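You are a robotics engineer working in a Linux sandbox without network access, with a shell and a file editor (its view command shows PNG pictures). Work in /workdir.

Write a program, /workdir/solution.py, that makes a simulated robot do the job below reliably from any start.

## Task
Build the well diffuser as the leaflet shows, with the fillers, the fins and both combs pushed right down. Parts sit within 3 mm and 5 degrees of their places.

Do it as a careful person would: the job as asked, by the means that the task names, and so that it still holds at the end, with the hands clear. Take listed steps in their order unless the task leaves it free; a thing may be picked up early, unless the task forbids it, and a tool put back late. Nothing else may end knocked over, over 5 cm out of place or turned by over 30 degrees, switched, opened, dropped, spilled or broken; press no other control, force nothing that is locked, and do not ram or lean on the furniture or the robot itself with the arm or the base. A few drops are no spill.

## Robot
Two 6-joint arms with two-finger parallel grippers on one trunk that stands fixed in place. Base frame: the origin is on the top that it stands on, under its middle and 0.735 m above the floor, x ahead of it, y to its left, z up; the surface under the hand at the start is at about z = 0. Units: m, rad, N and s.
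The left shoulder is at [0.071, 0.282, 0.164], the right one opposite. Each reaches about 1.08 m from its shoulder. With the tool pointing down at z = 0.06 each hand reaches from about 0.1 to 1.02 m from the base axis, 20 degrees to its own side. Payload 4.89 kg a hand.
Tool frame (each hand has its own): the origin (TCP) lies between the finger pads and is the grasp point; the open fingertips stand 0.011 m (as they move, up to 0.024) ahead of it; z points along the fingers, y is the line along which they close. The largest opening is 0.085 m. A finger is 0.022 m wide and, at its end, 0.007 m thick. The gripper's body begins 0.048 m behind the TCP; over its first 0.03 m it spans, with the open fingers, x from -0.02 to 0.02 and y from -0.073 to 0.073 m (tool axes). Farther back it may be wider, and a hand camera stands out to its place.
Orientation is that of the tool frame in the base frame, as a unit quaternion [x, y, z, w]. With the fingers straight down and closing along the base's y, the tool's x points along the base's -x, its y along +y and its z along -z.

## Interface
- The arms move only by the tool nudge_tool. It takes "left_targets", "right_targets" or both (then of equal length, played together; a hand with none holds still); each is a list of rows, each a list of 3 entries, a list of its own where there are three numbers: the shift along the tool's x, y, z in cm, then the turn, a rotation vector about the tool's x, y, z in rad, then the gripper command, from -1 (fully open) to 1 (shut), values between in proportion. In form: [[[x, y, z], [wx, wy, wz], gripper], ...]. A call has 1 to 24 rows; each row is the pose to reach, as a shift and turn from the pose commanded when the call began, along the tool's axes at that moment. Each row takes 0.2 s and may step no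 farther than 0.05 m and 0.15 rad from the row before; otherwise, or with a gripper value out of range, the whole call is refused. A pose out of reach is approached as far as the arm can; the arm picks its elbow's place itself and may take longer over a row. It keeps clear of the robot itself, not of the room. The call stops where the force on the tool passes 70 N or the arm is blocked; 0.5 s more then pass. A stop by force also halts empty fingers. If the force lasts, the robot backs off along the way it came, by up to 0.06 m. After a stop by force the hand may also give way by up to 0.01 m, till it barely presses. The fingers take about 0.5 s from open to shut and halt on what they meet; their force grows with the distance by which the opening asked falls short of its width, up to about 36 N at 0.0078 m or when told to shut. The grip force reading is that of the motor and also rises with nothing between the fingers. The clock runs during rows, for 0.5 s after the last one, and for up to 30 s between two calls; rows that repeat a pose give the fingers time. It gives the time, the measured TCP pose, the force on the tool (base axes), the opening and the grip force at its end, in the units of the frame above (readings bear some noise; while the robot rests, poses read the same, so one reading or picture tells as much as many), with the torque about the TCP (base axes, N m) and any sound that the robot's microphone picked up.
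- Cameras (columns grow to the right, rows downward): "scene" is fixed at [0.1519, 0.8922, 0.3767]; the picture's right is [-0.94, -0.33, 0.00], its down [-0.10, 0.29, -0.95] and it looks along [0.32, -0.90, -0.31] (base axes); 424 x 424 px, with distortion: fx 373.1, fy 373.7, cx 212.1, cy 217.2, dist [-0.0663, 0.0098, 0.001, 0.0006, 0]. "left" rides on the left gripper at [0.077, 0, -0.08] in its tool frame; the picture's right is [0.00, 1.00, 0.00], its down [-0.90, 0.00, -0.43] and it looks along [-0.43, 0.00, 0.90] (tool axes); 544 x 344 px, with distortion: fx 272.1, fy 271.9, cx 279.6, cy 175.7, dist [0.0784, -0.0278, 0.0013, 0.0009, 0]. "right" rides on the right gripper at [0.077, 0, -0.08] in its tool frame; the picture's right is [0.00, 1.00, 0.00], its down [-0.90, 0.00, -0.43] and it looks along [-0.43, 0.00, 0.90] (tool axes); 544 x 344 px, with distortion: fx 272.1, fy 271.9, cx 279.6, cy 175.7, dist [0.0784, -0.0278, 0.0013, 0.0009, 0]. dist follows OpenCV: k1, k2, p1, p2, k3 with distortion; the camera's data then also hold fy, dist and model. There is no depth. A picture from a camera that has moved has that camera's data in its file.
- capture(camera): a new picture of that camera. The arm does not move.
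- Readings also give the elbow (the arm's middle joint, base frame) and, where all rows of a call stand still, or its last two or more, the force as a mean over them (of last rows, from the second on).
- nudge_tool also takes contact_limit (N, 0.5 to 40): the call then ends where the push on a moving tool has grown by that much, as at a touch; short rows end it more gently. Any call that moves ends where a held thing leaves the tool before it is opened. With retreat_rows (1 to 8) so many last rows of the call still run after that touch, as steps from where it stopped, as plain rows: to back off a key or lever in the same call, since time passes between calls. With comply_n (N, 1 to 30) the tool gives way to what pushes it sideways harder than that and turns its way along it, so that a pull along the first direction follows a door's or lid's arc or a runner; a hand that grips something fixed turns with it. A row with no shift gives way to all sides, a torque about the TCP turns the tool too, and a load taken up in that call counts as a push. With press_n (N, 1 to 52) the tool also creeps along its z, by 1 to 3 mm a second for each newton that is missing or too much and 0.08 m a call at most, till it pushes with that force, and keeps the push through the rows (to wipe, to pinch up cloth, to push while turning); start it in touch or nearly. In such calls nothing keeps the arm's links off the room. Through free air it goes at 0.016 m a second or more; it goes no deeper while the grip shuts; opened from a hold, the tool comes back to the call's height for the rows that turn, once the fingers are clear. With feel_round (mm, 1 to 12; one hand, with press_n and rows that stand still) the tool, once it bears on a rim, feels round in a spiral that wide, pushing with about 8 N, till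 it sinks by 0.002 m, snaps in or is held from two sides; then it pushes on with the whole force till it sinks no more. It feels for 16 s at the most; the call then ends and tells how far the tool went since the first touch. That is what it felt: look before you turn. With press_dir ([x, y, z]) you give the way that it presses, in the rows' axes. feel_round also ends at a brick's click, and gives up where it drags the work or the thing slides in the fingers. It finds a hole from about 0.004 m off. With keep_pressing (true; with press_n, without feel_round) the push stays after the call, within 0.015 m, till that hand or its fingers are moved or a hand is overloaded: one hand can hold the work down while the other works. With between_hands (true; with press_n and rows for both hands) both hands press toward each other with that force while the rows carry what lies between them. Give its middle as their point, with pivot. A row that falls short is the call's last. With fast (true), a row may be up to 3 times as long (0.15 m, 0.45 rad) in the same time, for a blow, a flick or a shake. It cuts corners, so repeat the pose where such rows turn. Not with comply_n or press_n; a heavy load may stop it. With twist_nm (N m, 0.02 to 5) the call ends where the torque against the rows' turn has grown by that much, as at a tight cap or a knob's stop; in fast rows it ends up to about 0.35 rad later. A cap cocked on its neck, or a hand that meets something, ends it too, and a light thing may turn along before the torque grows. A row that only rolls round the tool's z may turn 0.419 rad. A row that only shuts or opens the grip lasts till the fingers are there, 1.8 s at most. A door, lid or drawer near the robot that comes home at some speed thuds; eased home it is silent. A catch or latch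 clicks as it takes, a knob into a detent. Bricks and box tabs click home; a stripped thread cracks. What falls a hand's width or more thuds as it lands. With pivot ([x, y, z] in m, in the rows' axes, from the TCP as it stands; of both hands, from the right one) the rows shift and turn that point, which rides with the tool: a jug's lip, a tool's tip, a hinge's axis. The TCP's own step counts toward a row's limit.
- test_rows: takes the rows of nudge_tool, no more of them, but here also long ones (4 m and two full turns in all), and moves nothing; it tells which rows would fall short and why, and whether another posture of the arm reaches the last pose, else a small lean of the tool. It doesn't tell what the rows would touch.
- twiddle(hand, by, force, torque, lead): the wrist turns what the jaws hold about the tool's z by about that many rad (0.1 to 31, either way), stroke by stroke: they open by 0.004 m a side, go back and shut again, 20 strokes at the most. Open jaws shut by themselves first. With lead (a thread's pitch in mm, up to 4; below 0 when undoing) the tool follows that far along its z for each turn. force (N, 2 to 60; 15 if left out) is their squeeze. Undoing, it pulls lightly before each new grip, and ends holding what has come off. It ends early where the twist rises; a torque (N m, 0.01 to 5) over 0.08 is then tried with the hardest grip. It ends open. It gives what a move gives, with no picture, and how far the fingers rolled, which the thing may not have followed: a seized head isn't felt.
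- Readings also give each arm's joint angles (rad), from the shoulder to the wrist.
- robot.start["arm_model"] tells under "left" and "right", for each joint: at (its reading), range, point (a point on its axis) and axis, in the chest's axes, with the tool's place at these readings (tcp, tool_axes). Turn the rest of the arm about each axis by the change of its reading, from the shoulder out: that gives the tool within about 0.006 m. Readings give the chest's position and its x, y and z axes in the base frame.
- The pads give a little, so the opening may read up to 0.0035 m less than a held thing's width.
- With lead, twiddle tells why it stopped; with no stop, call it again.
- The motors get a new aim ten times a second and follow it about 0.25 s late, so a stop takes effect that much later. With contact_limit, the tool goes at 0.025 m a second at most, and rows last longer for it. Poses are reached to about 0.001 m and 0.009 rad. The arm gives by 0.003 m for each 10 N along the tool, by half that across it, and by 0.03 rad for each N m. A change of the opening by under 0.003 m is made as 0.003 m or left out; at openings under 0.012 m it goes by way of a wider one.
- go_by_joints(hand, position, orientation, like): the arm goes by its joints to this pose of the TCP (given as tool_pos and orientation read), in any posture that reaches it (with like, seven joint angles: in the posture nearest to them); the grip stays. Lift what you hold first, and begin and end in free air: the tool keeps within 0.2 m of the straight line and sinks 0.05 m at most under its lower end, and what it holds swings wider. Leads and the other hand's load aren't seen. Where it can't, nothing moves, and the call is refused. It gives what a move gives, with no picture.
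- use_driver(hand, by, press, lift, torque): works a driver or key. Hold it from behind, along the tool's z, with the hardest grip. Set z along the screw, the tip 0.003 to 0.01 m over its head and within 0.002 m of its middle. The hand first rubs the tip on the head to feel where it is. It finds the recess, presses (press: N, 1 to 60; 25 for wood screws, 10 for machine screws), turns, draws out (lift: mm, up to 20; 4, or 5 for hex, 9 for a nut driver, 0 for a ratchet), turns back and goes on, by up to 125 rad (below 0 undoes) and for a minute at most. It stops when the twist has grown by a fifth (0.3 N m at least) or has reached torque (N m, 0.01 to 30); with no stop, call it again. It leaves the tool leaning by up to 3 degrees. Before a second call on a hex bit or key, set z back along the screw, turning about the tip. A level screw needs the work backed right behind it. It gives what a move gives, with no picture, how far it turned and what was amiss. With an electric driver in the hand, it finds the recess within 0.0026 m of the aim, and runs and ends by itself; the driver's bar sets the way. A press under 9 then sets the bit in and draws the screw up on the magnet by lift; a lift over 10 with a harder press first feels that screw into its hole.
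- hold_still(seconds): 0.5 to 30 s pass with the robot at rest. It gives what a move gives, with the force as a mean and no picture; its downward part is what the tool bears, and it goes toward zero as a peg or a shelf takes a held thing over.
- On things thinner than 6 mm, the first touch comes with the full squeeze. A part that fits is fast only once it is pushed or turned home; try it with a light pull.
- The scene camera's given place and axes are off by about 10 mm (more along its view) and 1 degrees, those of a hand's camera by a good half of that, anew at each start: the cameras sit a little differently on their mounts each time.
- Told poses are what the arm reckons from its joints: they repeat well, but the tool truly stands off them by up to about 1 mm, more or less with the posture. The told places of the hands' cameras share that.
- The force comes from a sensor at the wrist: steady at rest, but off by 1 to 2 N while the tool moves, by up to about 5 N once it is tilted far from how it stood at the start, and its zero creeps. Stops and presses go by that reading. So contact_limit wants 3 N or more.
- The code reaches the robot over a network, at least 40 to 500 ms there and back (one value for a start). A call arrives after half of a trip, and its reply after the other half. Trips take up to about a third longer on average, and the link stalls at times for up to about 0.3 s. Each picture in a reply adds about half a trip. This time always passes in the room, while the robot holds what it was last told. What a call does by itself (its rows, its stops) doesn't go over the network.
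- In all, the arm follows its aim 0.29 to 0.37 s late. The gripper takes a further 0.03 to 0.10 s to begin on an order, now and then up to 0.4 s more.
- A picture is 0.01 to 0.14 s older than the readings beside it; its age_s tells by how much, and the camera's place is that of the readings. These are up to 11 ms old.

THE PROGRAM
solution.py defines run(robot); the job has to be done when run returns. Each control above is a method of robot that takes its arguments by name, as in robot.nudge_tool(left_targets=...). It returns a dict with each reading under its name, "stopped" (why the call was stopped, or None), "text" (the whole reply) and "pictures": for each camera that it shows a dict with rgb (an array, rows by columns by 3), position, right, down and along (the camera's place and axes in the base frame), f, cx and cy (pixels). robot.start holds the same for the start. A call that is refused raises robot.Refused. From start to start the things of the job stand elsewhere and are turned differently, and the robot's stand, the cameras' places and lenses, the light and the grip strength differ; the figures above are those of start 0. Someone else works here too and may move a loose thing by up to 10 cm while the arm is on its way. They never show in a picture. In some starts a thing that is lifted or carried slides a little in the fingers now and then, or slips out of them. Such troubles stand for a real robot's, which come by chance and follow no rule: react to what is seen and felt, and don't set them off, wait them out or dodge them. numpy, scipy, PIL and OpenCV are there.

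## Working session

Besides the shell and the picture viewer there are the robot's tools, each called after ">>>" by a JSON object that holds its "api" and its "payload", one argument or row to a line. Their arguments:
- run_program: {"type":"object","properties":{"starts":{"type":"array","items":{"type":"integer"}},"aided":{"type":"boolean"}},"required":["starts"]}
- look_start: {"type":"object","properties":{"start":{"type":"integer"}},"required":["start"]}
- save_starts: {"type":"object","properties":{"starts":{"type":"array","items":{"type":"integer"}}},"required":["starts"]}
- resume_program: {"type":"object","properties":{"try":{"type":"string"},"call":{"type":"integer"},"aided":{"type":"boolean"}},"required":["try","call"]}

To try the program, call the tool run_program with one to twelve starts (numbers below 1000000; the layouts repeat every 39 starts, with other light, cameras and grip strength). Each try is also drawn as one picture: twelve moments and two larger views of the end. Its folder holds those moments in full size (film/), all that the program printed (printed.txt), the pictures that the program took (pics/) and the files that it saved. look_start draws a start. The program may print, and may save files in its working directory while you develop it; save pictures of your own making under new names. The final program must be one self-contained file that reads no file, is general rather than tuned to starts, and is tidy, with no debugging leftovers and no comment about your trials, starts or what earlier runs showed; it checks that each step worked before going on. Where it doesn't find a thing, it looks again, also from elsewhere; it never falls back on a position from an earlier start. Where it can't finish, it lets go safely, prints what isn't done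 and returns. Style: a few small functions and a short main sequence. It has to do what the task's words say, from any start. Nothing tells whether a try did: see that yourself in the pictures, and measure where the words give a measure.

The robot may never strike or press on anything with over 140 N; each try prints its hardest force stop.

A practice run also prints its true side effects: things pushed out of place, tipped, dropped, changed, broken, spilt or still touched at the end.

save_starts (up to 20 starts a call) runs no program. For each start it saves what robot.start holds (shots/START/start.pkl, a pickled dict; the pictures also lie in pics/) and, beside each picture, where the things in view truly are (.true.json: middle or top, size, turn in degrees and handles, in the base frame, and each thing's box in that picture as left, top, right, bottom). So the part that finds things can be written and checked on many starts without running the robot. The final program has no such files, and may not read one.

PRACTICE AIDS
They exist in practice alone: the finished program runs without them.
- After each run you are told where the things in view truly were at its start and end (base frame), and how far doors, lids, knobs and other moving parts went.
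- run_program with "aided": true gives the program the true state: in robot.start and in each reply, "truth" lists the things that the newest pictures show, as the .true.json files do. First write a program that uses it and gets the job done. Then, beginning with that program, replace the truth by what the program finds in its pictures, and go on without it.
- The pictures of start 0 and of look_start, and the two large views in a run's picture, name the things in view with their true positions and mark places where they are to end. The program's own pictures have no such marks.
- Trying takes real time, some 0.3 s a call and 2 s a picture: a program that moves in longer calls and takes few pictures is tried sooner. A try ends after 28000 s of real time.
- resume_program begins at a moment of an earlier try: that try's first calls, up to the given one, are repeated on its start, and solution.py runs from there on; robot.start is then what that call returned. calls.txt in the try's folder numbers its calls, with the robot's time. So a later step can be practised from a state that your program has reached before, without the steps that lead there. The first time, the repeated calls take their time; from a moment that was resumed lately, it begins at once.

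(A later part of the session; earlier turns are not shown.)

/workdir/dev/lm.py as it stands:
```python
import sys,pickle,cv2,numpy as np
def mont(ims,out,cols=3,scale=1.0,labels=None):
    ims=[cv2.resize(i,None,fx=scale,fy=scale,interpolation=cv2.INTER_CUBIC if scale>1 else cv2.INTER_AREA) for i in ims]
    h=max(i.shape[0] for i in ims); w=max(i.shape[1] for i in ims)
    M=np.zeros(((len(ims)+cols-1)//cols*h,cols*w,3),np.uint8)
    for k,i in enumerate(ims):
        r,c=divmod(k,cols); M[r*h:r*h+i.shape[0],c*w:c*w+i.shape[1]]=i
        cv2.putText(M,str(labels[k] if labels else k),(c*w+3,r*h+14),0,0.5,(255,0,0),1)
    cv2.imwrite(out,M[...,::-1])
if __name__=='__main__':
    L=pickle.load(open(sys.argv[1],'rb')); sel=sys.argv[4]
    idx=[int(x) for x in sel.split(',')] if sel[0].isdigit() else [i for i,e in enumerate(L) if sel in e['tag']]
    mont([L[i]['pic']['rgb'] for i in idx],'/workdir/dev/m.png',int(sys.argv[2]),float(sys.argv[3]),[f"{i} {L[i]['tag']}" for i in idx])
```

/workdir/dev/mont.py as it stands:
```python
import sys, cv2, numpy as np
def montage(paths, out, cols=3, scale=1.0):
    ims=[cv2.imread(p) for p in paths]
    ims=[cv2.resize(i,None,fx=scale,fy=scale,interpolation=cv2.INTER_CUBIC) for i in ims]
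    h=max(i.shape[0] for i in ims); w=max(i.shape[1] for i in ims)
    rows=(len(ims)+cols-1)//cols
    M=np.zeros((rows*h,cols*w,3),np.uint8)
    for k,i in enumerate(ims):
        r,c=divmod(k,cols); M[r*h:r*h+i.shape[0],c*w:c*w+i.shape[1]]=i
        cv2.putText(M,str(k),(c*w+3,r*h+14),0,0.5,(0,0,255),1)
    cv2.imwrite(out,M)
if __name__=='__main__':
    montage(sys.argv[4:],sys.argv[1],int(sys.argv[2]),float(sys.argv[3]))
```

```bash
cd /workdir; python3 - <<'E'
import pickle
L=pickle.load(open('runs/011_start43/log.pkl','rb'))
print([(i,e['tag'],e['side']) for i,e in enumerate(L)])
for t in L[0]['all']: print(t)
print({k:(v if k!='rgb' else v.shape) for k,v in L[0]['pic'].items()})
E
cat solution.py | sed -n '150,260p'; cd dev; python3 lm.py ../runs/011_start43/log.pkl 3 1 0,1,2,3,4,5,6,7,8,9,10,11
```

```text
[(0, 'survey', 'left'), (1, 'survey', 'right'), (2, 'survey', 'right'), (3, 'survey', 'right'), (4, 'board', 'left'), (5, 'board', 'left'), (6, 'board', 'left'), (7, 'board', 'left'), (8, 'fin', 'left'), (9, 'fin', 'left'), (10, 'board', 'right'), (11, 'board', 'right'), (12, 'board', 'right'), (13, 'board', 'right'), (14, 'comb', 'right'), (15, 'comb', 'right'), (16, 'low', 'right'), (17, 'high', 'right')]
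{'name': 'grooved backboard', 'centre': [0.214, 0.017, 0.016], 'size': [0.276, 0.152, 0.032], 'yaw': -168.0, 'tilt': 0, 'foot_top_z': [0.0, 0.032]}
{'name': 'low well filler', 'centre': [0.099, -0.13, 0.012], 'size': [0.029, 0.1, 0.024], 'yaw': -85.0, 'tilt': 0, 'foot_top_z': [0.0, 0.024]}
{'name': 'low well filler', 'centre': [0.214, -0.246, 0.012], 'size': [0.029, 0.1, 0.024], 'yaw': 76.0, 'tilt': 0, 'foot_top_z': [0.0, 0.024]}
{'name': 'middling well filler', 'centre': [0.012, -0.281, 0.018], 'size': [0.029, 0.1, 0.036], 'yaw': 101.0, 'tilt': 0, 'foot_top_z': [0.0, 0.036]}
{'name': 'middling well filler', 'centre': [0.347, -0.199, 0.018], 'size': [0.029, 0.1, 0.036], 'yaw': 72.0, 'tilt': 0, 'foot_top_z': [0.0, 0.036]}
{'name': 'high well filler', 'centre': [0.316, -0.318, 0.024], 'size': [0.029, 0.1, 0.048], 'yaw': -97.0, 'tilt': 0, 'foot_top_z': [0.0, 0.048]}
{'name': 'plywood fin', 'centre': [0.332, 0.414, 0.045], 'size': [0.13, 0.004, 0.074], 'yaw': -4.0, 'tilt': 0, 'foot_top_z': [0.008, 0.082]}
{'name': 'plywood fin', 'centre': [0.33, 0.386, 0.045], 'size': [0.13, 0.004, 0.074], 'yaw': -4.0, 'tilt': 0, 'foot_top_z': [0.008, 0.082]}
{'name': 'plywood fin', 'centre': [0.328, 0.358, 0.045], 'size': [0.13, 0.004, 0.074], 'yaw': -4.0, 'tilt': 0, 'foot_top_z': [0.008, 0.082]}
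{'name': 'plywood fin', 'centre': [0.326, 0.33, 0.045], 'size': [0.13, 0.004, 0.074], 'yaw': -4.0, 'tilt': 0, 'foot_top_z': [0.008, 0.082]}
{'name': 'plywood fin', 'centre': [0.324, 0.303, 0.045], 'size': [0.13, 0.004, 0.074], 'yaw': -4.0, 'tilt': 0, 'foot_top_z': [0.008, 0.082]}
{'name': 'plywood fin', 'centre': [0.322, 0.275, 0.045], 'size': [0.13, 0.004, 0.074], 'yaw': -4.0, 'tilt': 0, 'foot_top_z': [0.008, 0.082]}
{'name': 'plywood fin', 'centre': [0.32, 0.247, 0.045], 'size': [0.13, 0.004, 0.074], 'yaw': -4.0, 'tilt': 0, 'foot_top_z': [0.008, 0.082]}
{'name': 'plywood fin', 'centre': [0.318, 0.219, 0.045], 'size': [0.13, 0.004, 0.074], 'yaw': -4.0, 'tilt': 0, 'foot_top_z': [0.008, 0.082]}
{'name': 'walnut comb', 'centre': [0.364, -0.398, 0.04], 'size': [0.266, 0.006, 0.064], 'yaw': -13.0, 'tilt': 0, 'foot_top_z': [0.008, 0.072]}
{'name': 'walnut comb', 'centre': [0.356, -0.434, 0.04], 'size': [0.266, 0.006, 0.064], 'yaw': -13.0, 'tilt': 0, 'foot_top_z': [0.008, 0.072]}
{'position': array([0.3025, 0.3011, 0.5609]), 'right': array([ 1.0e-04,  1.0e+00, -1.6e-03]), 'down': array([9.955e-01, 1.000e-04, 9.440e-02]), 'along': array([ 0.0944, -0.0016, -0.9955]), 'f': 272.1, 'cx': 279.6, 'cy': 175.7, 'fy': 271.9, 'dist': array([ 0.0784, -0.0278,  0.0013,  0.0009,  0.    ]), 'model': 'radial', 'age_s': 0.049, 'rgb': (344, 544, 3)}
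def save(name='log.pkl'):
    pickle.dump(LOG,open(name,'wb'))
def run(robot):
    L,R=Arm(robot,'left'),Arm(robot,'right')
    th={}
    def note(tr):
        for t in tr: th[(t['name'],)+tuple(np.round(t['centre'],2))]=t
    note(robot.start['truth'])
    for A,spots in ((L,[(0.3,0.3)]),(R,[(0.26,-0.1),(0.3,-0.45),(0.22,-0.8)])):
        A.opening=0.012
        for x,y in spots:
            if A.travel(A.aim((x,y,0),0.56,0,0.35,off=0.1),0.36): A.snap('survey'); note(LOG[-1]['truth'])
        A.park()
    T=list(th.values())
    for f in [t for t in T if 'filler' in t['name']]:
        c=np.array(f['centre']); r=np.linalg.norm(c[:2]-R.base)
        if r>0.26 and c[0]>0.12: continue
        print(f['name'],c,f['yaw'],'r',r.round(3))
        for A in (R,L):
            s=''
            for flip in (0,np.pi):
                for lean in (0,-0.25,0.25,-0.5,0.5,-0.75,0.75):
                    G=hand_down((c[0],c[1],0.01),np.radians(f['yaw']+90)+flip,lean)@shift(z=-0.022)
                    t=A.test(A.route(G@shift(z=-0.09),0.2)+[G])
                    s+=f" {lean}:"+('OK' if 'every row' in t else 'p' if 'another posture' in t else '-')
                s+=' |'
            print('   ',A.side,s)
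            if 'OK' in s and '0:OK' in s: break
    B=[t for t in T if 'board' in t['name']][0]
    for A in (L,R):
        c=np.array(B['centre'])
        if np.linalg.norm(c[:2]-A.base)>0.8: continue
        az=np.arctan2(*(c[:2]-A.base)[::-1])
        for yaw,pitch,d in [(0,0.3,0.27),(1.3,0.3,0.22),(0,-0.15,0.22),(-1.3,0.3,0.22)]:
            if A.travel(A.aim(c,d,az+yaw,pitch),0.17): A.snap('board')
        names=['fin'] if A is L else ['comb','low','high']
        if A is R and np.linalg.norm(c[:2]-L.base)>0.8: names.append('fin')
        for name in names:
            F=[t for t in T if name in t['name'] and 'holder' not in t['name']]
            F=F if name in('fin','comb') else F[-1:]
            c=np.mean([t['centre'] for t in F],0); yaw=np.radians(F[0]['yaw'])+(0 if name in('fin','comb') else np.pi/2)
            yaw=wrap(2*yaw)/2
            if name=='fin':
                if A.travel(A.aim((c[0],c[1],0.08),0.2,yaw,0.2),0.2): A.snap(name)
                c=np.array(F[0]['centre'])
                if A.travel(hand_down((c[0],c[1],0.15),yaw),0.2): A.snap(name)
            elif name=='comb':
                for s in (1,-1):
                    if A.travel(A.aim((c[0],c[1],0.07),0.2,yaw+s*np.pi/2,0.2),0.2): A.snap(name); break
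                if A.travel(hand_down((c[0],c[1],0.15),yaw),0.2): A.snap(name)
            else:
                A.opening=0.045
                if A.travel(hand_down((c[0],c[1],0.12),yaw),0.2): A.snap(name)
                A.opening=0.012
        A.park()
    LOG[0]['all']=T
    save()
```

View /workdir/dev/m.png

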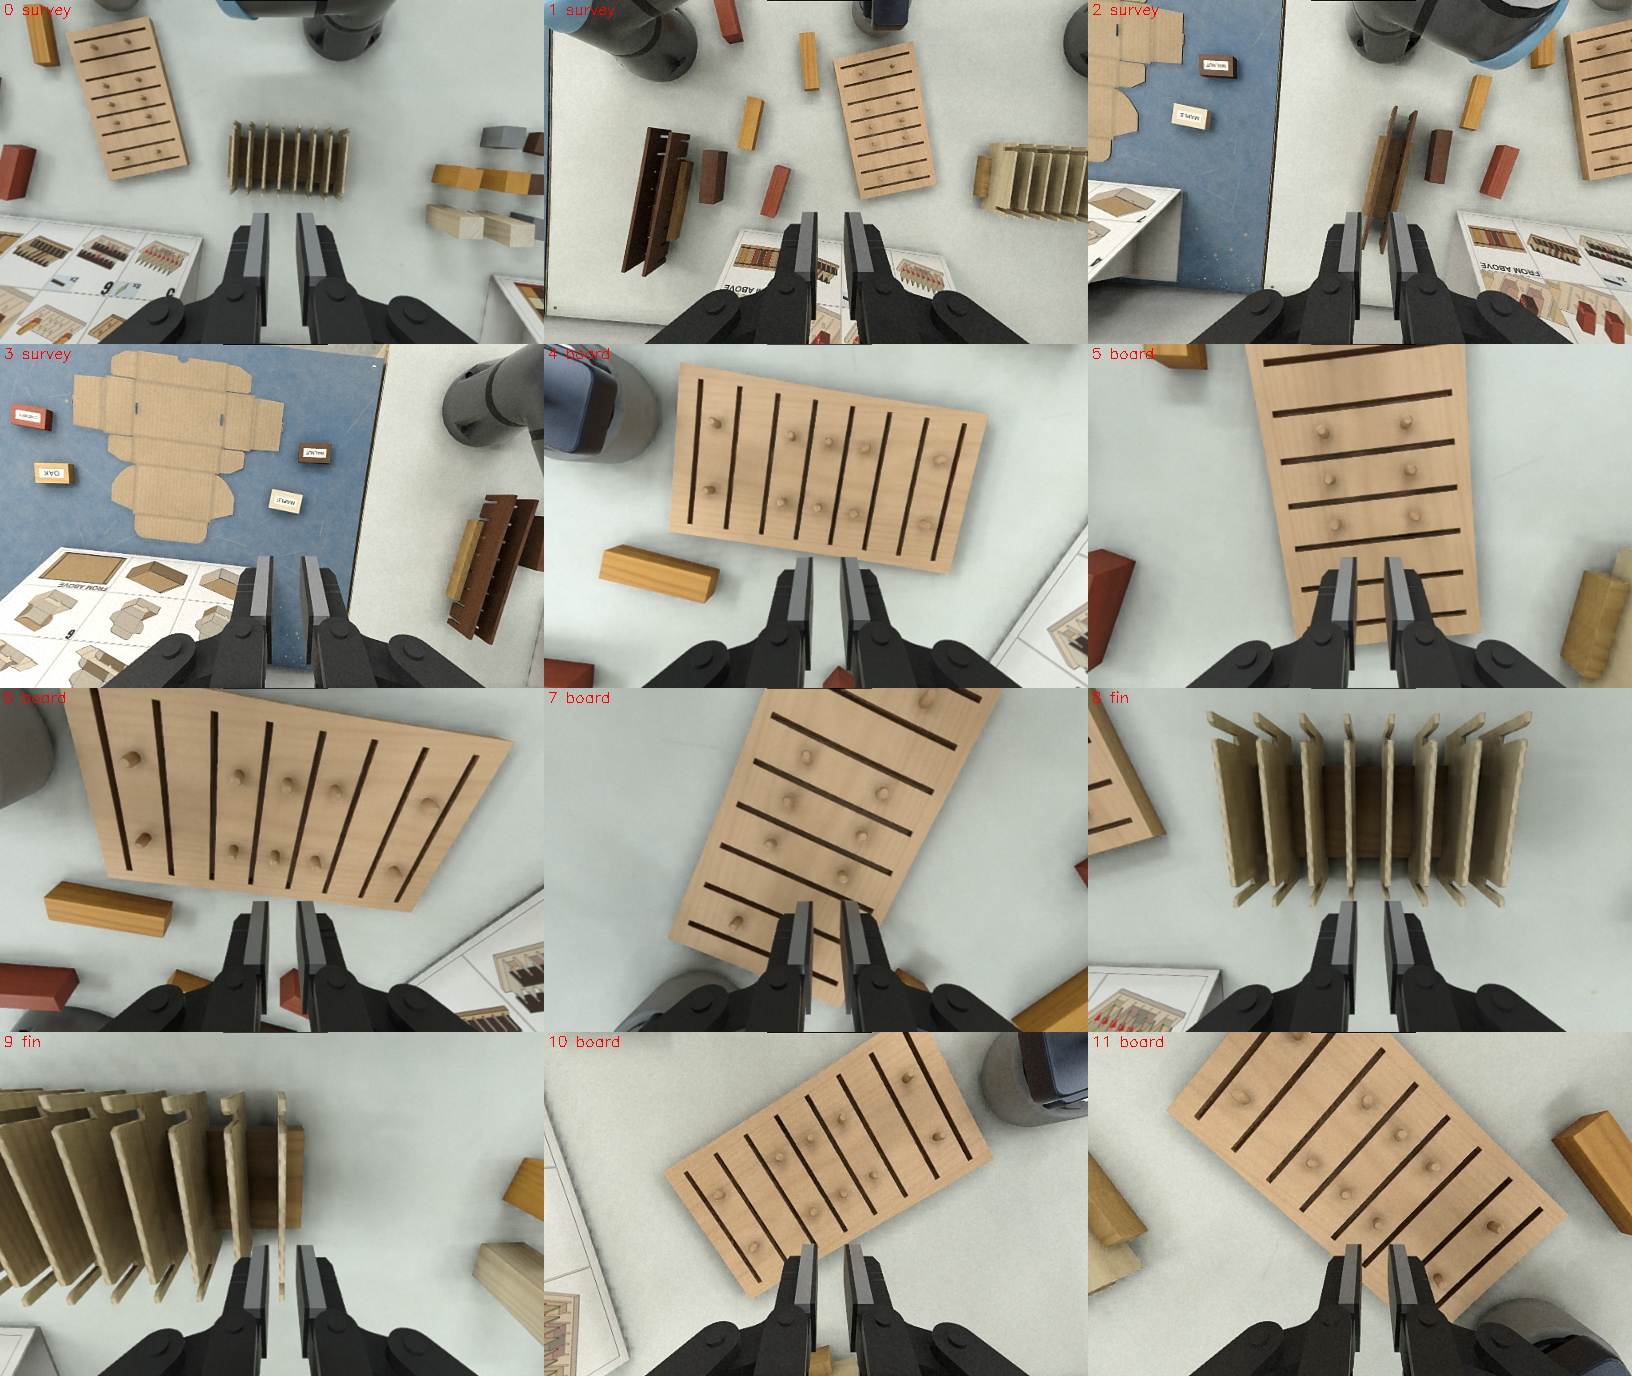

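```bash
cd /workdir/dev; python3 - <<'E'
import pickle
from lm import mont
L=pickle.load(open('../runs/007_start7/log.pkl','rb'))
print([(i,e['tag'],e['side']) for i,e in enumerate(L)])
M=pickle.load(open('../runs/011_start43/log.pkl','rb'))
ims=[e['pic']['rgb'] for e in L][-12:]+[e['pic']['rgb'] for e in M[14:17]]
mont(ims,'m.png',3,1,[e['tag'] for e in L][-12:]+['c','c','low'])
E
cat lay.py; cat ../runs/011_start1/calls.txt | head -40
```

```text
[(0, 'above', 'right'), (1, 'above', 'right'), (2, 'grasp', 'right'), (3, 'held', 'right'), (4, 'over', 'right'), (5, 'down', 'right'), (6, 'done', 'right'), (7, 'above', 'left'), (8, 'above', 'left'), (9, 'grasp', 'left'), (10, 'held', 'left'), (11, 'over', 'left'), (12, 'down', 'left'), (13, 'done', 'left'), (14, 'above', 'right'), (15, 'above', 'right'), (16, 'grasp', 'right'), (17, 'held', 'right'), (18, 'held', 'right'), (19, 'side', 'left')]
import json,glob,pickle,numpy as np
for s in range(39):
    th={}
    for c in ['scene','left','right']:
        for t in json.load(open(f'shots/{s}/pics/000_{c}.true.json'))['things']:
            th[(t['name'],tuple(t['centre']))]=t
    st=pickle.load(open(f'shots/{s}/start.pkl','rb'))
    o=f"{s:2d} "
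    fins=[t for t in th.values() if 'fin' in t['name']]
    for t in th.values():
        if 'board' in t['name']: o+=f"B{t['centre'][:2]} {t['yaw']} "
    if fins: o+=f"F{len(fins)} {np.mean([t['centre'][:2] for t in fins],0).round(3)} {fins[0]['yaw']} "
    cb=[t for t in th.values() if 'comb' in t['name']]
    if cb: o+=f"C{len(cb)} {np.mean([t['centre'][:2] for t in cb],0).round(3)} {[c['yaw'] for c in cb]} "
    for t in th.values():
        if 'filler' in t['name']: o+=f"{t['name'][0]}({t['centre'][0]:.2f},{t['centre'][1]:.2f},{t['yaw']:.0f}) "
    print(o)
    print('     ', set((t['name'],tuple(t['size']),tuple(t['foot_top_z'])) for t in th.values() if not any(k in t['name'] for k in ['fin','comb','filler','board'])), st['left_tool_pos'], st['right_tool_pos'], st['chest position'])
1 0.1 s test_rows
2 3.5 s nudge_tool
3 3.7 s capture
4 4.1 s test_rows
5 7.1 s nudge_tool
6 7.3 s test_rows
7 9.8 s nudge_tool
8 10.0 s capture
9 10.4 s test_rows
10 13.8 s nudge_tool
11 14.1 s capture
12 14.4 s test_rows
13 17.8 s nudge_tool
14 18.0 s capture
15 18.4 s test_rows
16 22.9 s nudge_tool
17 23.3 s test_rows
18 23.5 s test_rows
19 23.7 s test_rows
20 24.2 s test_rows
21 24.4 s test_rows
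22 24.7 s test_rows
23 24.9 s test_rows
24 25.2 s test_rows
25 25.5 s test_rows
26 25.7 s test_rows
27 26.0 s test_rows
28 26.3 s test_rows
29 26.6 s test_rows
30 26.8 s test_rows
31 27.1 s test_rows
32 27.4 s test_rows
33 27.6 s test_rows
34 27.8 s test_rows
35 28.2 s test_rows
36 28.5 s test_rows
37 28.8 s test_rows
38 29.0 s test_rows
39 29.3 s test_rows
40 29.6 s test_rows
```

View /workdir/dev/m.png

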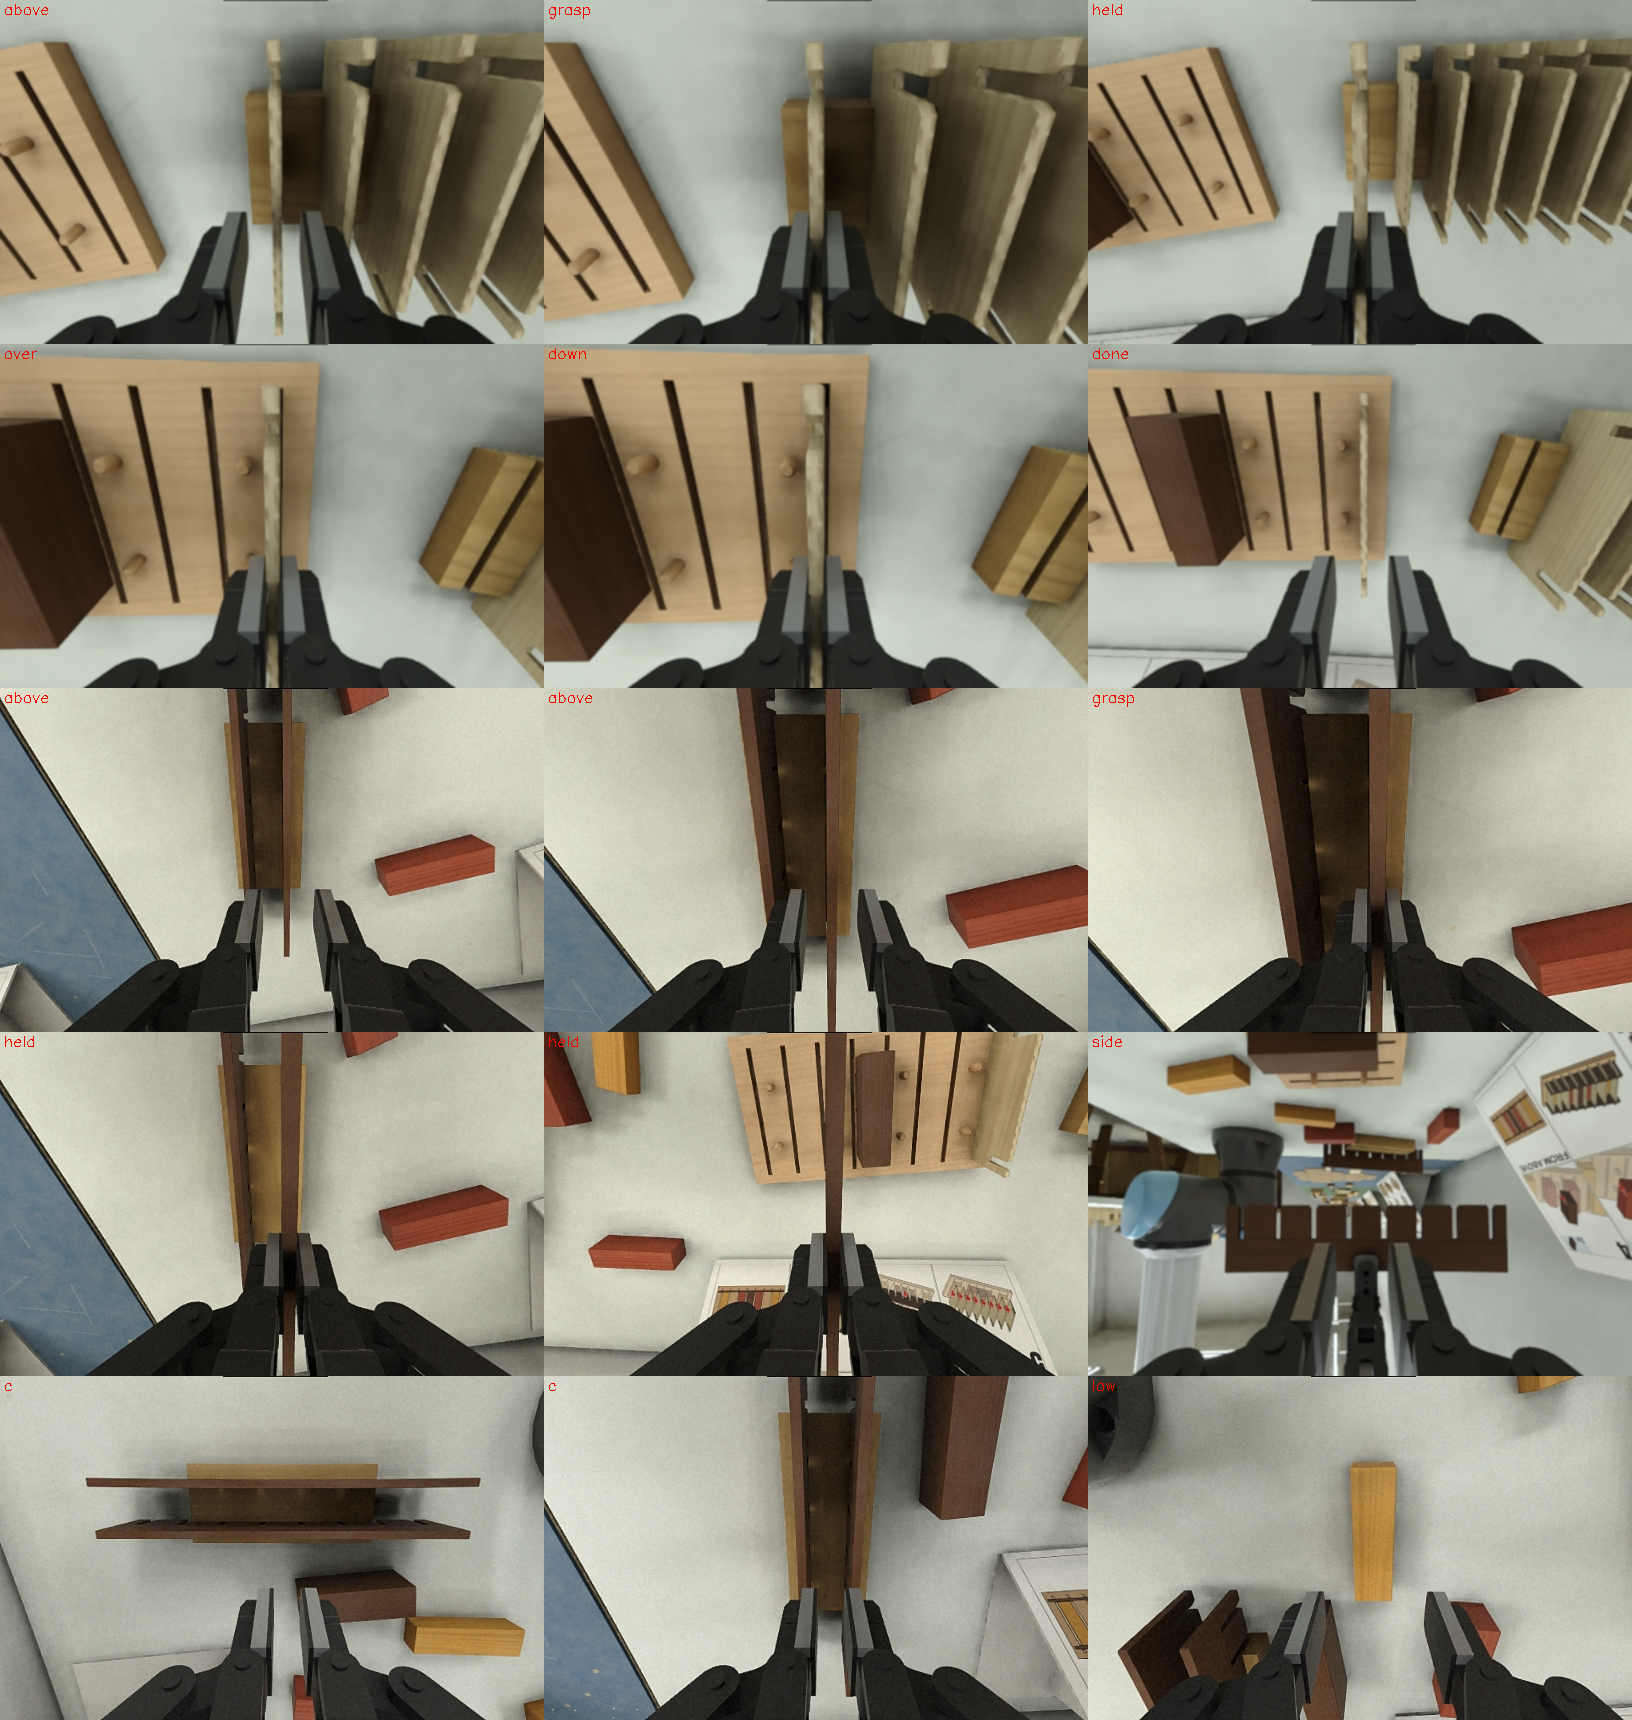

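```bash
cd /workdir; ls runs/011_start1 runs/011_start1/film; cut -c1-400 runs/011_start1/printed.txt; grep -v test_rows runs/011_start1/calls.txt | tr '\n' ';'; python3 - <<'E'
import pickle,numpy as np
np.set_printoptions(precision=4,suppress=True,linewidth=200)
s=pickle.load(open('shots/1/start.pkl','rb'))
print(s['arm_model']['left']); print(s['left_joint angles'])
L=pickle.load(open('runs/011_start1/log.pkl','rb'))
print([(i,e['tag'],e['side'],e['tool'][:3,3].round(2)) for i,e in enumerate(L)])
E
```

```text
runs/011_start1:
calls.txt
film
film.png
log.pkl
pics
printed.txt
solution.py

runs/011_start1/film:
00_0s.png
01_7s.png
02_23s.png
03_28s.png
04_45s.png
05_54s.png
06_71s.png
07_79s.png
08_93s.png
09_98s.png
10_114s.png
11_118s.png
STOP stopped in row 12 (left hand): the arm was blocked (upper arm on something outside); the commanded pose is now the measured one on: [0.0001, -0.0001, 0.1639]
chest axes: [[1.0, 0.0, 0.0002], [0.0, 1.0, 0.0003], [-0.0002, -0.0003, 1.0]]
hardest press of base, trunk or arm so far: 41 N
stops so far: 1
stopped in row 12 (left hand): the arm was blocked (upper arm on something outside); the commanded pose is now the measured one
low well filler [ 0.104 -0.106  0.012] -120.0 r 0.317
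    right  0:OK -0.25:OK 0.25:OK -0.5:- 0.5:OK -0.75:- 0.75:OK | 0:p -0.25:p 0.25:p -0.5:p 0.5:- -0.75:p 0.75:- |
middling well filler [ 0.188 -0.215  0.018] -91.0 r 0.242
    right  0:OK -0.25:p 0.25:OK -0.5:p 0.5:OK -0.75:p 0.75:OK | 0:- -0.25:p 0.25:p -0.5:p 0.5:p -0.75:p 0.75:p |
2 3.5 s nudge_tool;3 3.7 s capture;5 7.1 s nudge_tool;7 9.8 s nudge_tool;8 10.0 s capture;10 13.8 s nudge_tool;11 14.1 s capture;13 17.8 s nudge_tool;14 18.0 s capture;16 22.9 s nudge_tool;46 36.1 s nudge_tool;47 36.3 s capture;49 40.5 s nudge_tool;50 40.7 s capture;52 44.7 s nudge_tool;53 45.0 s capture;55 49.0 s nudge_tool;56 49.3 s capture;58 54.4 s nudge_tool;59 54.7 s capture;61 57.1 s nudge_tool;62 57.4 s capture;64 63.6 s nudge_tool;65 64.7 s nudge_tool;67 70.6 s nudge_tool;68 74.7 s nudge_tool;69 74.9 s capture;71 79.0 s nudge_tool;72 79.2 s capture;74 83.3 s nudge_tool;75 83.5 s capture;77 87.6 s nudge_tool;78 87.9 s capture;80 92.9 s nudge_tool;81 93.2 s capture;83 98.3 s nudge_tool;84 98.6 s capture;86 103.0 s nudge_tool;87 103.3 s capture;89 108.0 s nudge_tool;90 108.3 s capture;92 114.3 s nudge_tool;93 117.5 s nudge_tool;{'at': [-0.40561, 0.074, 0.0, 1.66051, 1.73381, 1.57062, -0.40544], 'range': [[-2.96706, 2.96706], [-1.65806, 1.95477], [0.0, 0.0], [0.03491, 2.86234], [-1.15192, 4.76475], [-2.96706, 2.96706], [-3.05433, 3.05433]], 'point': [[0.06, 0.42, 0.0], [0.1144, 0.2932, 0.0], [0.1144, 0.2932, 0.0], [0.0916, 0.426, 0.4239], [0.447, 0.5785, 0.36], [0.4971, 0.4618, 0.36], [0.589, 0.5013, 0.26]], 'axis': [[0.0, 0.0, -1.0], [-0.3945, 0.9189, 0.0], [0.0, 0.0, 0.0], [-0.3945, 0.9189, 0.0], [0.3945, -0.9189, 0.0], [0.9189, 0.3945, -0.0006], [0.0005, 0.0004, 1.0]], 'slides': [False, False, False, False, False, False, False], 'tcp': [0.5889, 0.5012, 0.1179], 'tool_axes': [[-1.0, -0.0002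, 0.0005], [-0.0002, 1.0, -0.0004], [-0.0005, -0.0004, -1.0]]}
[-0.405, 0.073, 0.0, 1.66, 1.733, 1.571, -0.405]
[(0, 'survey', 'left', array([0.35, 0.3 , 0.46])), (1, 'survey', 'right', array([ 0.31, -0.1 ,  0.46])), (2, 'survey', 'right', array([ 0.35, -0.45,  0.46])), (3, 'survey', 'right', array([ 0.27, -0.8 ,  0.46])), (4, 'board', 'left', array([0.38, 0.04, 0.19])), (5, 'board', 'left', array([0.4 , 0.1 , 0.14])), (6, 'board', 'left', array([0.35, 0.09, 0.15])), (7, 'board', 'left', array([0.32, 0.04, 0.14])), (8, 'fin', 'left', array([0.33, 0.38, 0.19])), (9, 'fin', 'left', array([0.33, 0.49, 0.15])), (10, 'board', 'right', array([0.38, 0.12, 0.19])), (11, 'board', 'right', array([0.32, 0.12, 0.14])), (12, 'board', 'right', array([0.35, 0.07, 0.15])), (13, 'board', 'right', array([0.4 , 0.07, 0.14])), (14, 'comb', 'right', array([ 0.39, -0.29,  0.18])), (15, 'comb', 'right', array([ 0.38, -0.33,  0.15])), (16, 'low', 'right', array([ 0.1 , -0.11,  0.12])), (17, 'high', 'right', array([ 0.46, -0.21,  0.12]))]
```

```bash
cd /workdir; python3 dev/mont.py dev/m.png 3 0.8 runs/011_start1/film/00_0s.png runs/011_start1/film/01_7s.png runs/011_start1/film/02_23s.png runs/011_start1/film/04_45s.png runs/011_start1/film/06_71s.png runs/011_start1/film/11_118s.png; python3 -c "
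import cv2;print(cv2.imread('/workdir/dev/m.png').shape)"
```

```text
(640, 1536, 3)
```

View /workdir/dev/m.png

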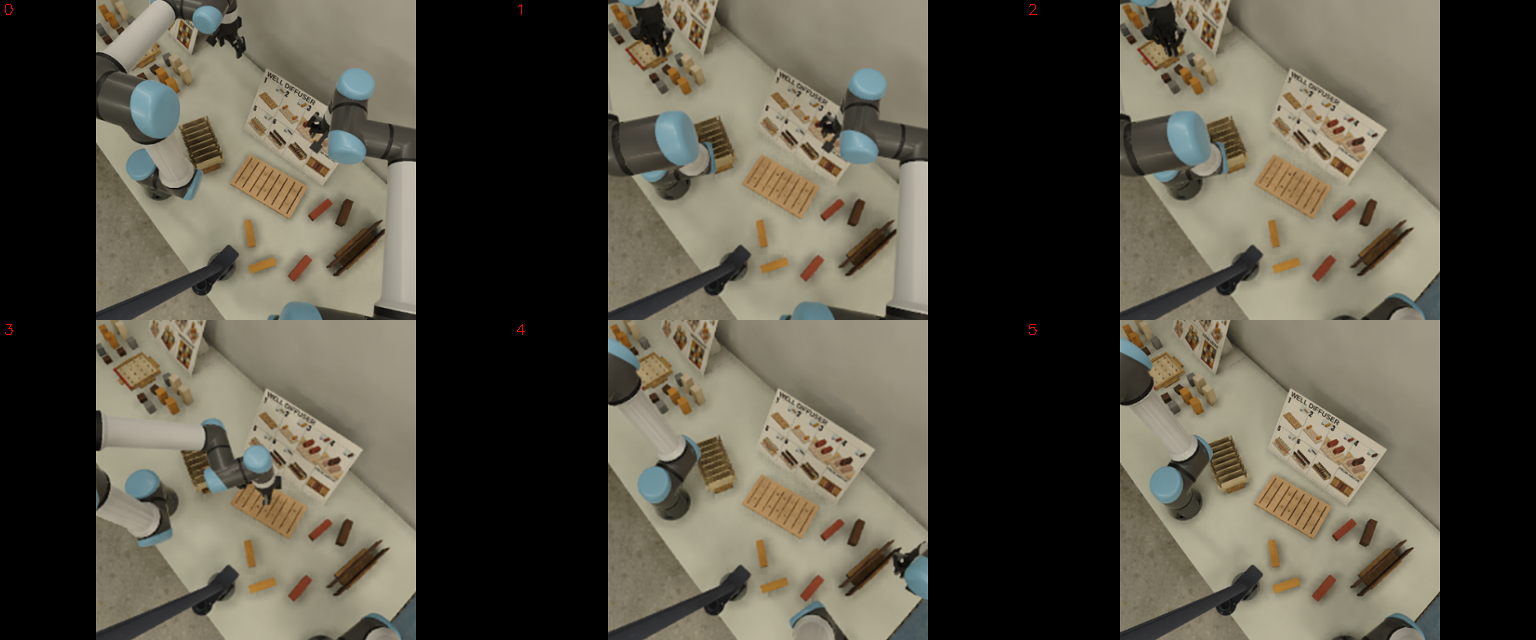

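```bash
cd /workdir; cat > dev/layouts.py <<'E'
import json,pickle,numpy as np,glob
def layout(s):
    th={}
    for c in ['scene','left','right']:
        for t in json.load(open(f'/workdir/shots/{s}/pics/000_{c}.true.json'))['things']:
            th[(t['name'],tuple(np.round(t['centre'],2)))]=t
    for f in glob.glob('/workdir/runs/01[01]_start*/log.pkl'):
        if int(f.split('start')[1].split('/')[0])%39==s:
            L=pickle.load(open(f,'rb'))
            for t in L[0].get('all',[]):
                if not any(u['name']==t['name'] and np.linalg.norm(np.subtract(u['centre'],t['centre']))<0.012 for u in th.values()): th[(t['name'],tuple(np.round(t['centre'],2)))]=t
    return list(th.values())
if __name__=='__main__':
  for s in range(39):
    T=layout(s); st=pickle.load(open(f'/workdir/shots/{s}/start.pkl','rb'))
    def near(name,b):
        P=[np.array(t['centre'][:2])+u*t['size'][0]/2*np.array([np.cos(np.radians(t['yaw'])),np.sin(np.radians(t['yaw']))]) for t in T if name in t['name'] for u in np.linspace(-1,1,9)]
        if not P: return '   -   '
        d=np.array(P)-b; r=np.linalg.norm(d,axis=1); k=r<0.23
        return f'{r.min():.2f}'+(f" az {np.degrees(np.arctan2(d[k,1],d[k,0])).min():.0f}..{np.degrees(np.arctan2(d[k,1],d[k,0])).max():.0f}" if k.any() else '')
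    B=[t for t in T if 'board' in t['name']]
    print(s,'n',len(T),'finL',near('fin',(.06,.42)),'finR',near('fin',(.06,-.42)),'comb',near('comb',(.06,-.42)),'B',B and (B[0]['centre'][:2],B[0]['yaw']),'hL %.2f hR %.2f'%(-st['left_joint angles'][0],-st['right_joint angles'][0]), np.round(st['left_tool_pos'],2),np.round(st['right_tool_pos'],2))
E
python3 dev/layouts.py; python3 -c "
import pickle;L=pickle.load(open('runs/011_start43/log.pkl','rb'))"; sed -n 1,3p runs/011_start43/printed.txt
```

```text
0 n 16 finL 0.22 az -10..-3 finR 0.69 comb 0.19 az -11..1 B ([0.314, -0.067], -178.0) hL 0.08 hR -0.22 [0.66 0.33 0.3 ] [ 0.59 -0.17  0.32]
1 n 16 finL 0.15 az -31..20 finR 0.75 comb 0.21 az 27..27 B ([0.351, 0.08], -79.0) hL 0.41 hR -0.53 [0.59 0.5  0.28] [ 0.47 -0.02  0.35]
2 n 16 finL 0.11 az -63..22 finR 0.69 comb 0.16 az 17..35 B ([0.25, 0.112], -179.0) hL -0.00 hR -0.55 [0.26 0.29 0.28] [ 0.47 -0.01  0.35]
3 n 16 finL 0.15 az -29..38 finR 0.77 comb 0.20 az 30..39 B ([0.188, 0.1], -94.0) hL 0.59 hR -0.69 [0.43 0.51 0.35] [0.47 0.09 0.27]
4 n 17 finL 0.21 az -29..-0 finR 0.67 comb 0.17 az 3..17 B ([0.214, 0.017], -168.0) hL 0.34 hR -0.34 [0.62 0.47 0.33] [ 0.55 -0.1   0.32]
5 n 16 finL 0.35 finR 0.77 comb 0.14 az 15..41 B ([0.249, 0.091], 27.0) hL 0.30 hR -0.38 [0.52 0.42 0.25] [ 0.56 -0.08  0.25]
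6 n 16 finL 0.17 az -14..19 finR 0.75 comb 0.20 az 31..44 B ([0.311, 0.119], -162.0) hL 1.57 hR -0.60 [0.19 1.06 0.22] [0.47 0.03 0.28]
7 n 16 finL 0.17 az -43..5 finR 0.68 comb 0.17 az -1..13 B ([0.291, -0.005], 94.0) hL -0.03 hR -0.17 [0.55 0.27 0.34] [ 0.57 -0.2   0.35]
8 n 17 finL 0.19 az -45..3 finR 0.67 comb 0.13 az -0..15 B ([0.296, 0.033], 171.0) hL 0.29 hR -0.28 [0.53 0.42 0.33] [ 0.54 -0.14  0.26]
9 n 16 finL 0.27 finR 0.70 comb 0.14 az -32..-3 B ([0.333, -0.001], -86.0) hL -0.02 hR -0.29 [0.55 0.27 0.25] [ 0.54 -0.13  0.25]
10 n 16 finL 0.33 finR 0.56 comb 0.19 az -85..-39 B ([0.307, -0.15], 176.0) hL -0.34 hR 1.14 [0.62 0.08 0.27] [ 0.35 -0.74  0.26]
11 n 17 finL 0.22 az -30..-26 finR 0.61 comb 0.13 az -44..-17 B ([0.262, -0.06], -121.0) hL -0.24 hR 0.18 [0.54 0.16 0.32] [ 0.61 -0.39  0.31]
12 n 16 finL 0.22 az -10..-10 finR 0.65 comb 0.24 B ([0.319, 0.018], -170.0) hL -0.07 hR -0.20 [0.5  0.25 0.32] [ 0.53 -0.19  0.34]
13 n 16 finL 0.27 finR 0.78 comb 0.17 az 24..43 B ([0.346, 0.043], -180.0) hL 0.44 hR -0.46 [0.53 0.49 0.3 ] [ 0.56 -0.02  0.31]
14 n 16 finL 0.30 finR 0.72 comb 0.19 az 9..22 B ([0.426, 0.036], -92.0) hL 0.06 hR -0.24 [0.58 0.32 0.31] [ 0.59 -0.15  0.3 ]
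15 n 16 finL 0.17 az -35..-9 finR 0.64 comb 0.19 az -3..10 B ([0.257, 0.029], 161.0) hL 0.11 hR -0.30 [0.55 0.34 0.24] [ 0.55 -0.13  0.28]
16 n 16 finL 0.21 az -19..3 finR 0.80 comb 0.15 az 24..54 B ([0.369, 0.117], 156.0) hL 1.26 hR -0.62 [0.31 0.75 0.29] [0.47 0.04 0.3 ]
17 n 16 finL 0.28 finR 0.64 comb 0.16 az -31..-14 B ([0.218, -0.068], -150.0) hL -0.14 hR -0.17 [0.52 0.22 0.34] [ 0.52 -0.2   0.3 ]
18 n 16 finL 0.22 az -6..22 finR 0.77 comb 0.28 B ([0.289, 0.098], 19.0) hL 0.47 hR -0.68 [0.55 0.51 0.33] [0.39 0.02 0.34]
19 n 16 finL 0.53 finR 0.18 az 36..57 comb 0.48 B ([0.344, -0.523], 90.0) hL -0.69 hR 1.67 [ 0.39 -0.02  0.34] [ 0.16 -0.8   0.28]
20 n 16 finL 0.17 az -18..14 finR 0.73 comb 0.11 az 15..41 B ([0.312, 0.107], -3.0) hL 0.31 hR -0.64 [0.47 0.41 0.33] [0.47 0.05 0.28]
21 n 16 finL 0.34 finR 0.71 comb 0.27 B ([0.31, 0.015], 20.0) hL 0.08 hR -0.12 [0.52 0.32 0.26] [ 0.57 -0.23  0.28]
22 n 16 finL 0.23 az 6..20 finR 0.77 comb 0.11 az 19..81 B ([0.347, 0.075], -88.0) hL 1.17 hR -0.58 [0.34 0.74 0.26] [0.47 0.01 0.28]
23 n 16 finL 0.33 finR 0.79 comb 0.14 az 14..51 B ([0.266, 0.123], -166.0) hL 0.47 hR -0.66 [0.45 0.47 0.26] [0.39 0.   0.35]
24 n 16 finL 0.15 az -47..15 finR 0.70 comb 0.12 az 7..30 B ([0.307, 0.043], 97.0) hL 0.35 hR -0.33 [0.59 0.47 0.29] [ 0.55 -0.11  0.28]
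25 n 16 finL 0.30 finR 0.71 comb 0.14 az 10..27 B ([0.236, 0.053], 23.0) hL 0.21 hR -0.30 [0.48 0.37 0.33] [ 0.55 -0.13  0.27]
26 n 18 finL 0.16 az -26..12 finR 0.70 comb 0.14 az 13..34 B ([0.226, -0.005], 4.0) hL 0.02 hR -0.43 [0.48 0.29 0.32] [ 0.47 -0.09  0.35]
27 n 16 finL 0.17 az -35..24 finR 0.75 comb 0.21 az 41..50 B ([0.214, 0.072], -13.0) hL 0.57 hR -0.62 [0.5  0.54 0.28] [0.47 0.04 0.26]
28 n 16 finL 0.33 finR 0.82 comb 0.14 az 19..48 B ([0.268, 0.141], 8.0) hL 0.38 hR -0.64 [0.49 0.45 0.32] [0.47 0.05 0.24]
29 n 16 finL 0.24 finR 0.71 comb 0.16 az 15..36 B ([0.222, 0.041], 138.0) hL 0.37 hR -0.33 [0.58 0.48 0.3 ] [ 0.55 -0.11  0.31]
30 n 16 finL 0.29 finR 0.71 comb 0.24 B ([0.213, 0.116], -90.0) hL 0.29 hR -0.43 [0.58 0.44 0.28] [ 0.56 -0.04  0.28]
31 n 16 finL 0.21 az -26..18 finR 0.77 comb 0.13 az 22..50 B ([0.314, 0.114], -152.0) hL 0.34 hR -0.47 [0.46 0.42 0.32] [ 0.56 -0.02  0.24]
32 n 16 finL 0.14 az -27..10 finR 0.70 comb 0.23 az 5..5 B ([0.371, 0.025], 28.0) hL 0.12 hR -0.20 [0.54 0.34 0.3 ] [ 0.62 -0.17  0.31]
33 n 16 finL 0.23 az -27..-13 finR 0.68 comb 0.21 az -9..-1 B ([0.351, 0.073], 176.0) hL 0.32 hR -0.31 [0.65 0.47 0.28] [ 0.61 -0.1   0.25]
34 n 16 finL 0.20 az -33..4 finR 0.73 comb 0.15 az 25..55 B ([0.309, 0.103], 0.0) hL 0.50 hR -0.47 [0.49 0.5  0.35] [ 0.56 -0.01  0.3 ]
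35 n 16 finL 0.14 az -56..13 finR 0.68 comb 0.18 az 11..24 B ([0.206, 0.041], -94.0) hL 0.17 hR -0.46 [0.5  0.36 0.26] [ 0.47 -0.07  0.25]
36 n 16 finL 0.20 az -37..14 finR 0.73 comb 0.17 az 11..32 B ([0.343, 0.027], -75.0) hL 0.23 hR -0.35 [0.68 0.43 0.27] [ 0.55 -0.1   0.3 ]
37 n 16 finL 0.16 az -39..1 finR 0.67 comb 0.15 az 6..21 B ([0.221, 0.021], 170.0) hL 0.22 hR -0.42 [0.48 0.38 0.3 ] [ 0.56 -0.05  0.25]
38 n 16 finL 0.23 finR 0.80 comb 0.16 az 32..54 B ([0.279, 0.101], -93.0) hL 0.35 hR -0.46 [0.44 0.41 0.31] [ 0.56 -0.02  0.27]
low well filler [ 0.099 -0.13   0.012] -85.0 r 0.293
    right  0:OK -0.25:OK 0.25:OK -0.5:OK 0.5:OK -0.75:OK 0.75:OK | 0:p -0.25:p 0.25:p -0.5:p 0.5:p -0.75:p 0.75:p |
low well filler [ 0.214 -0.246  0.012] 76.0 r 0.232
```

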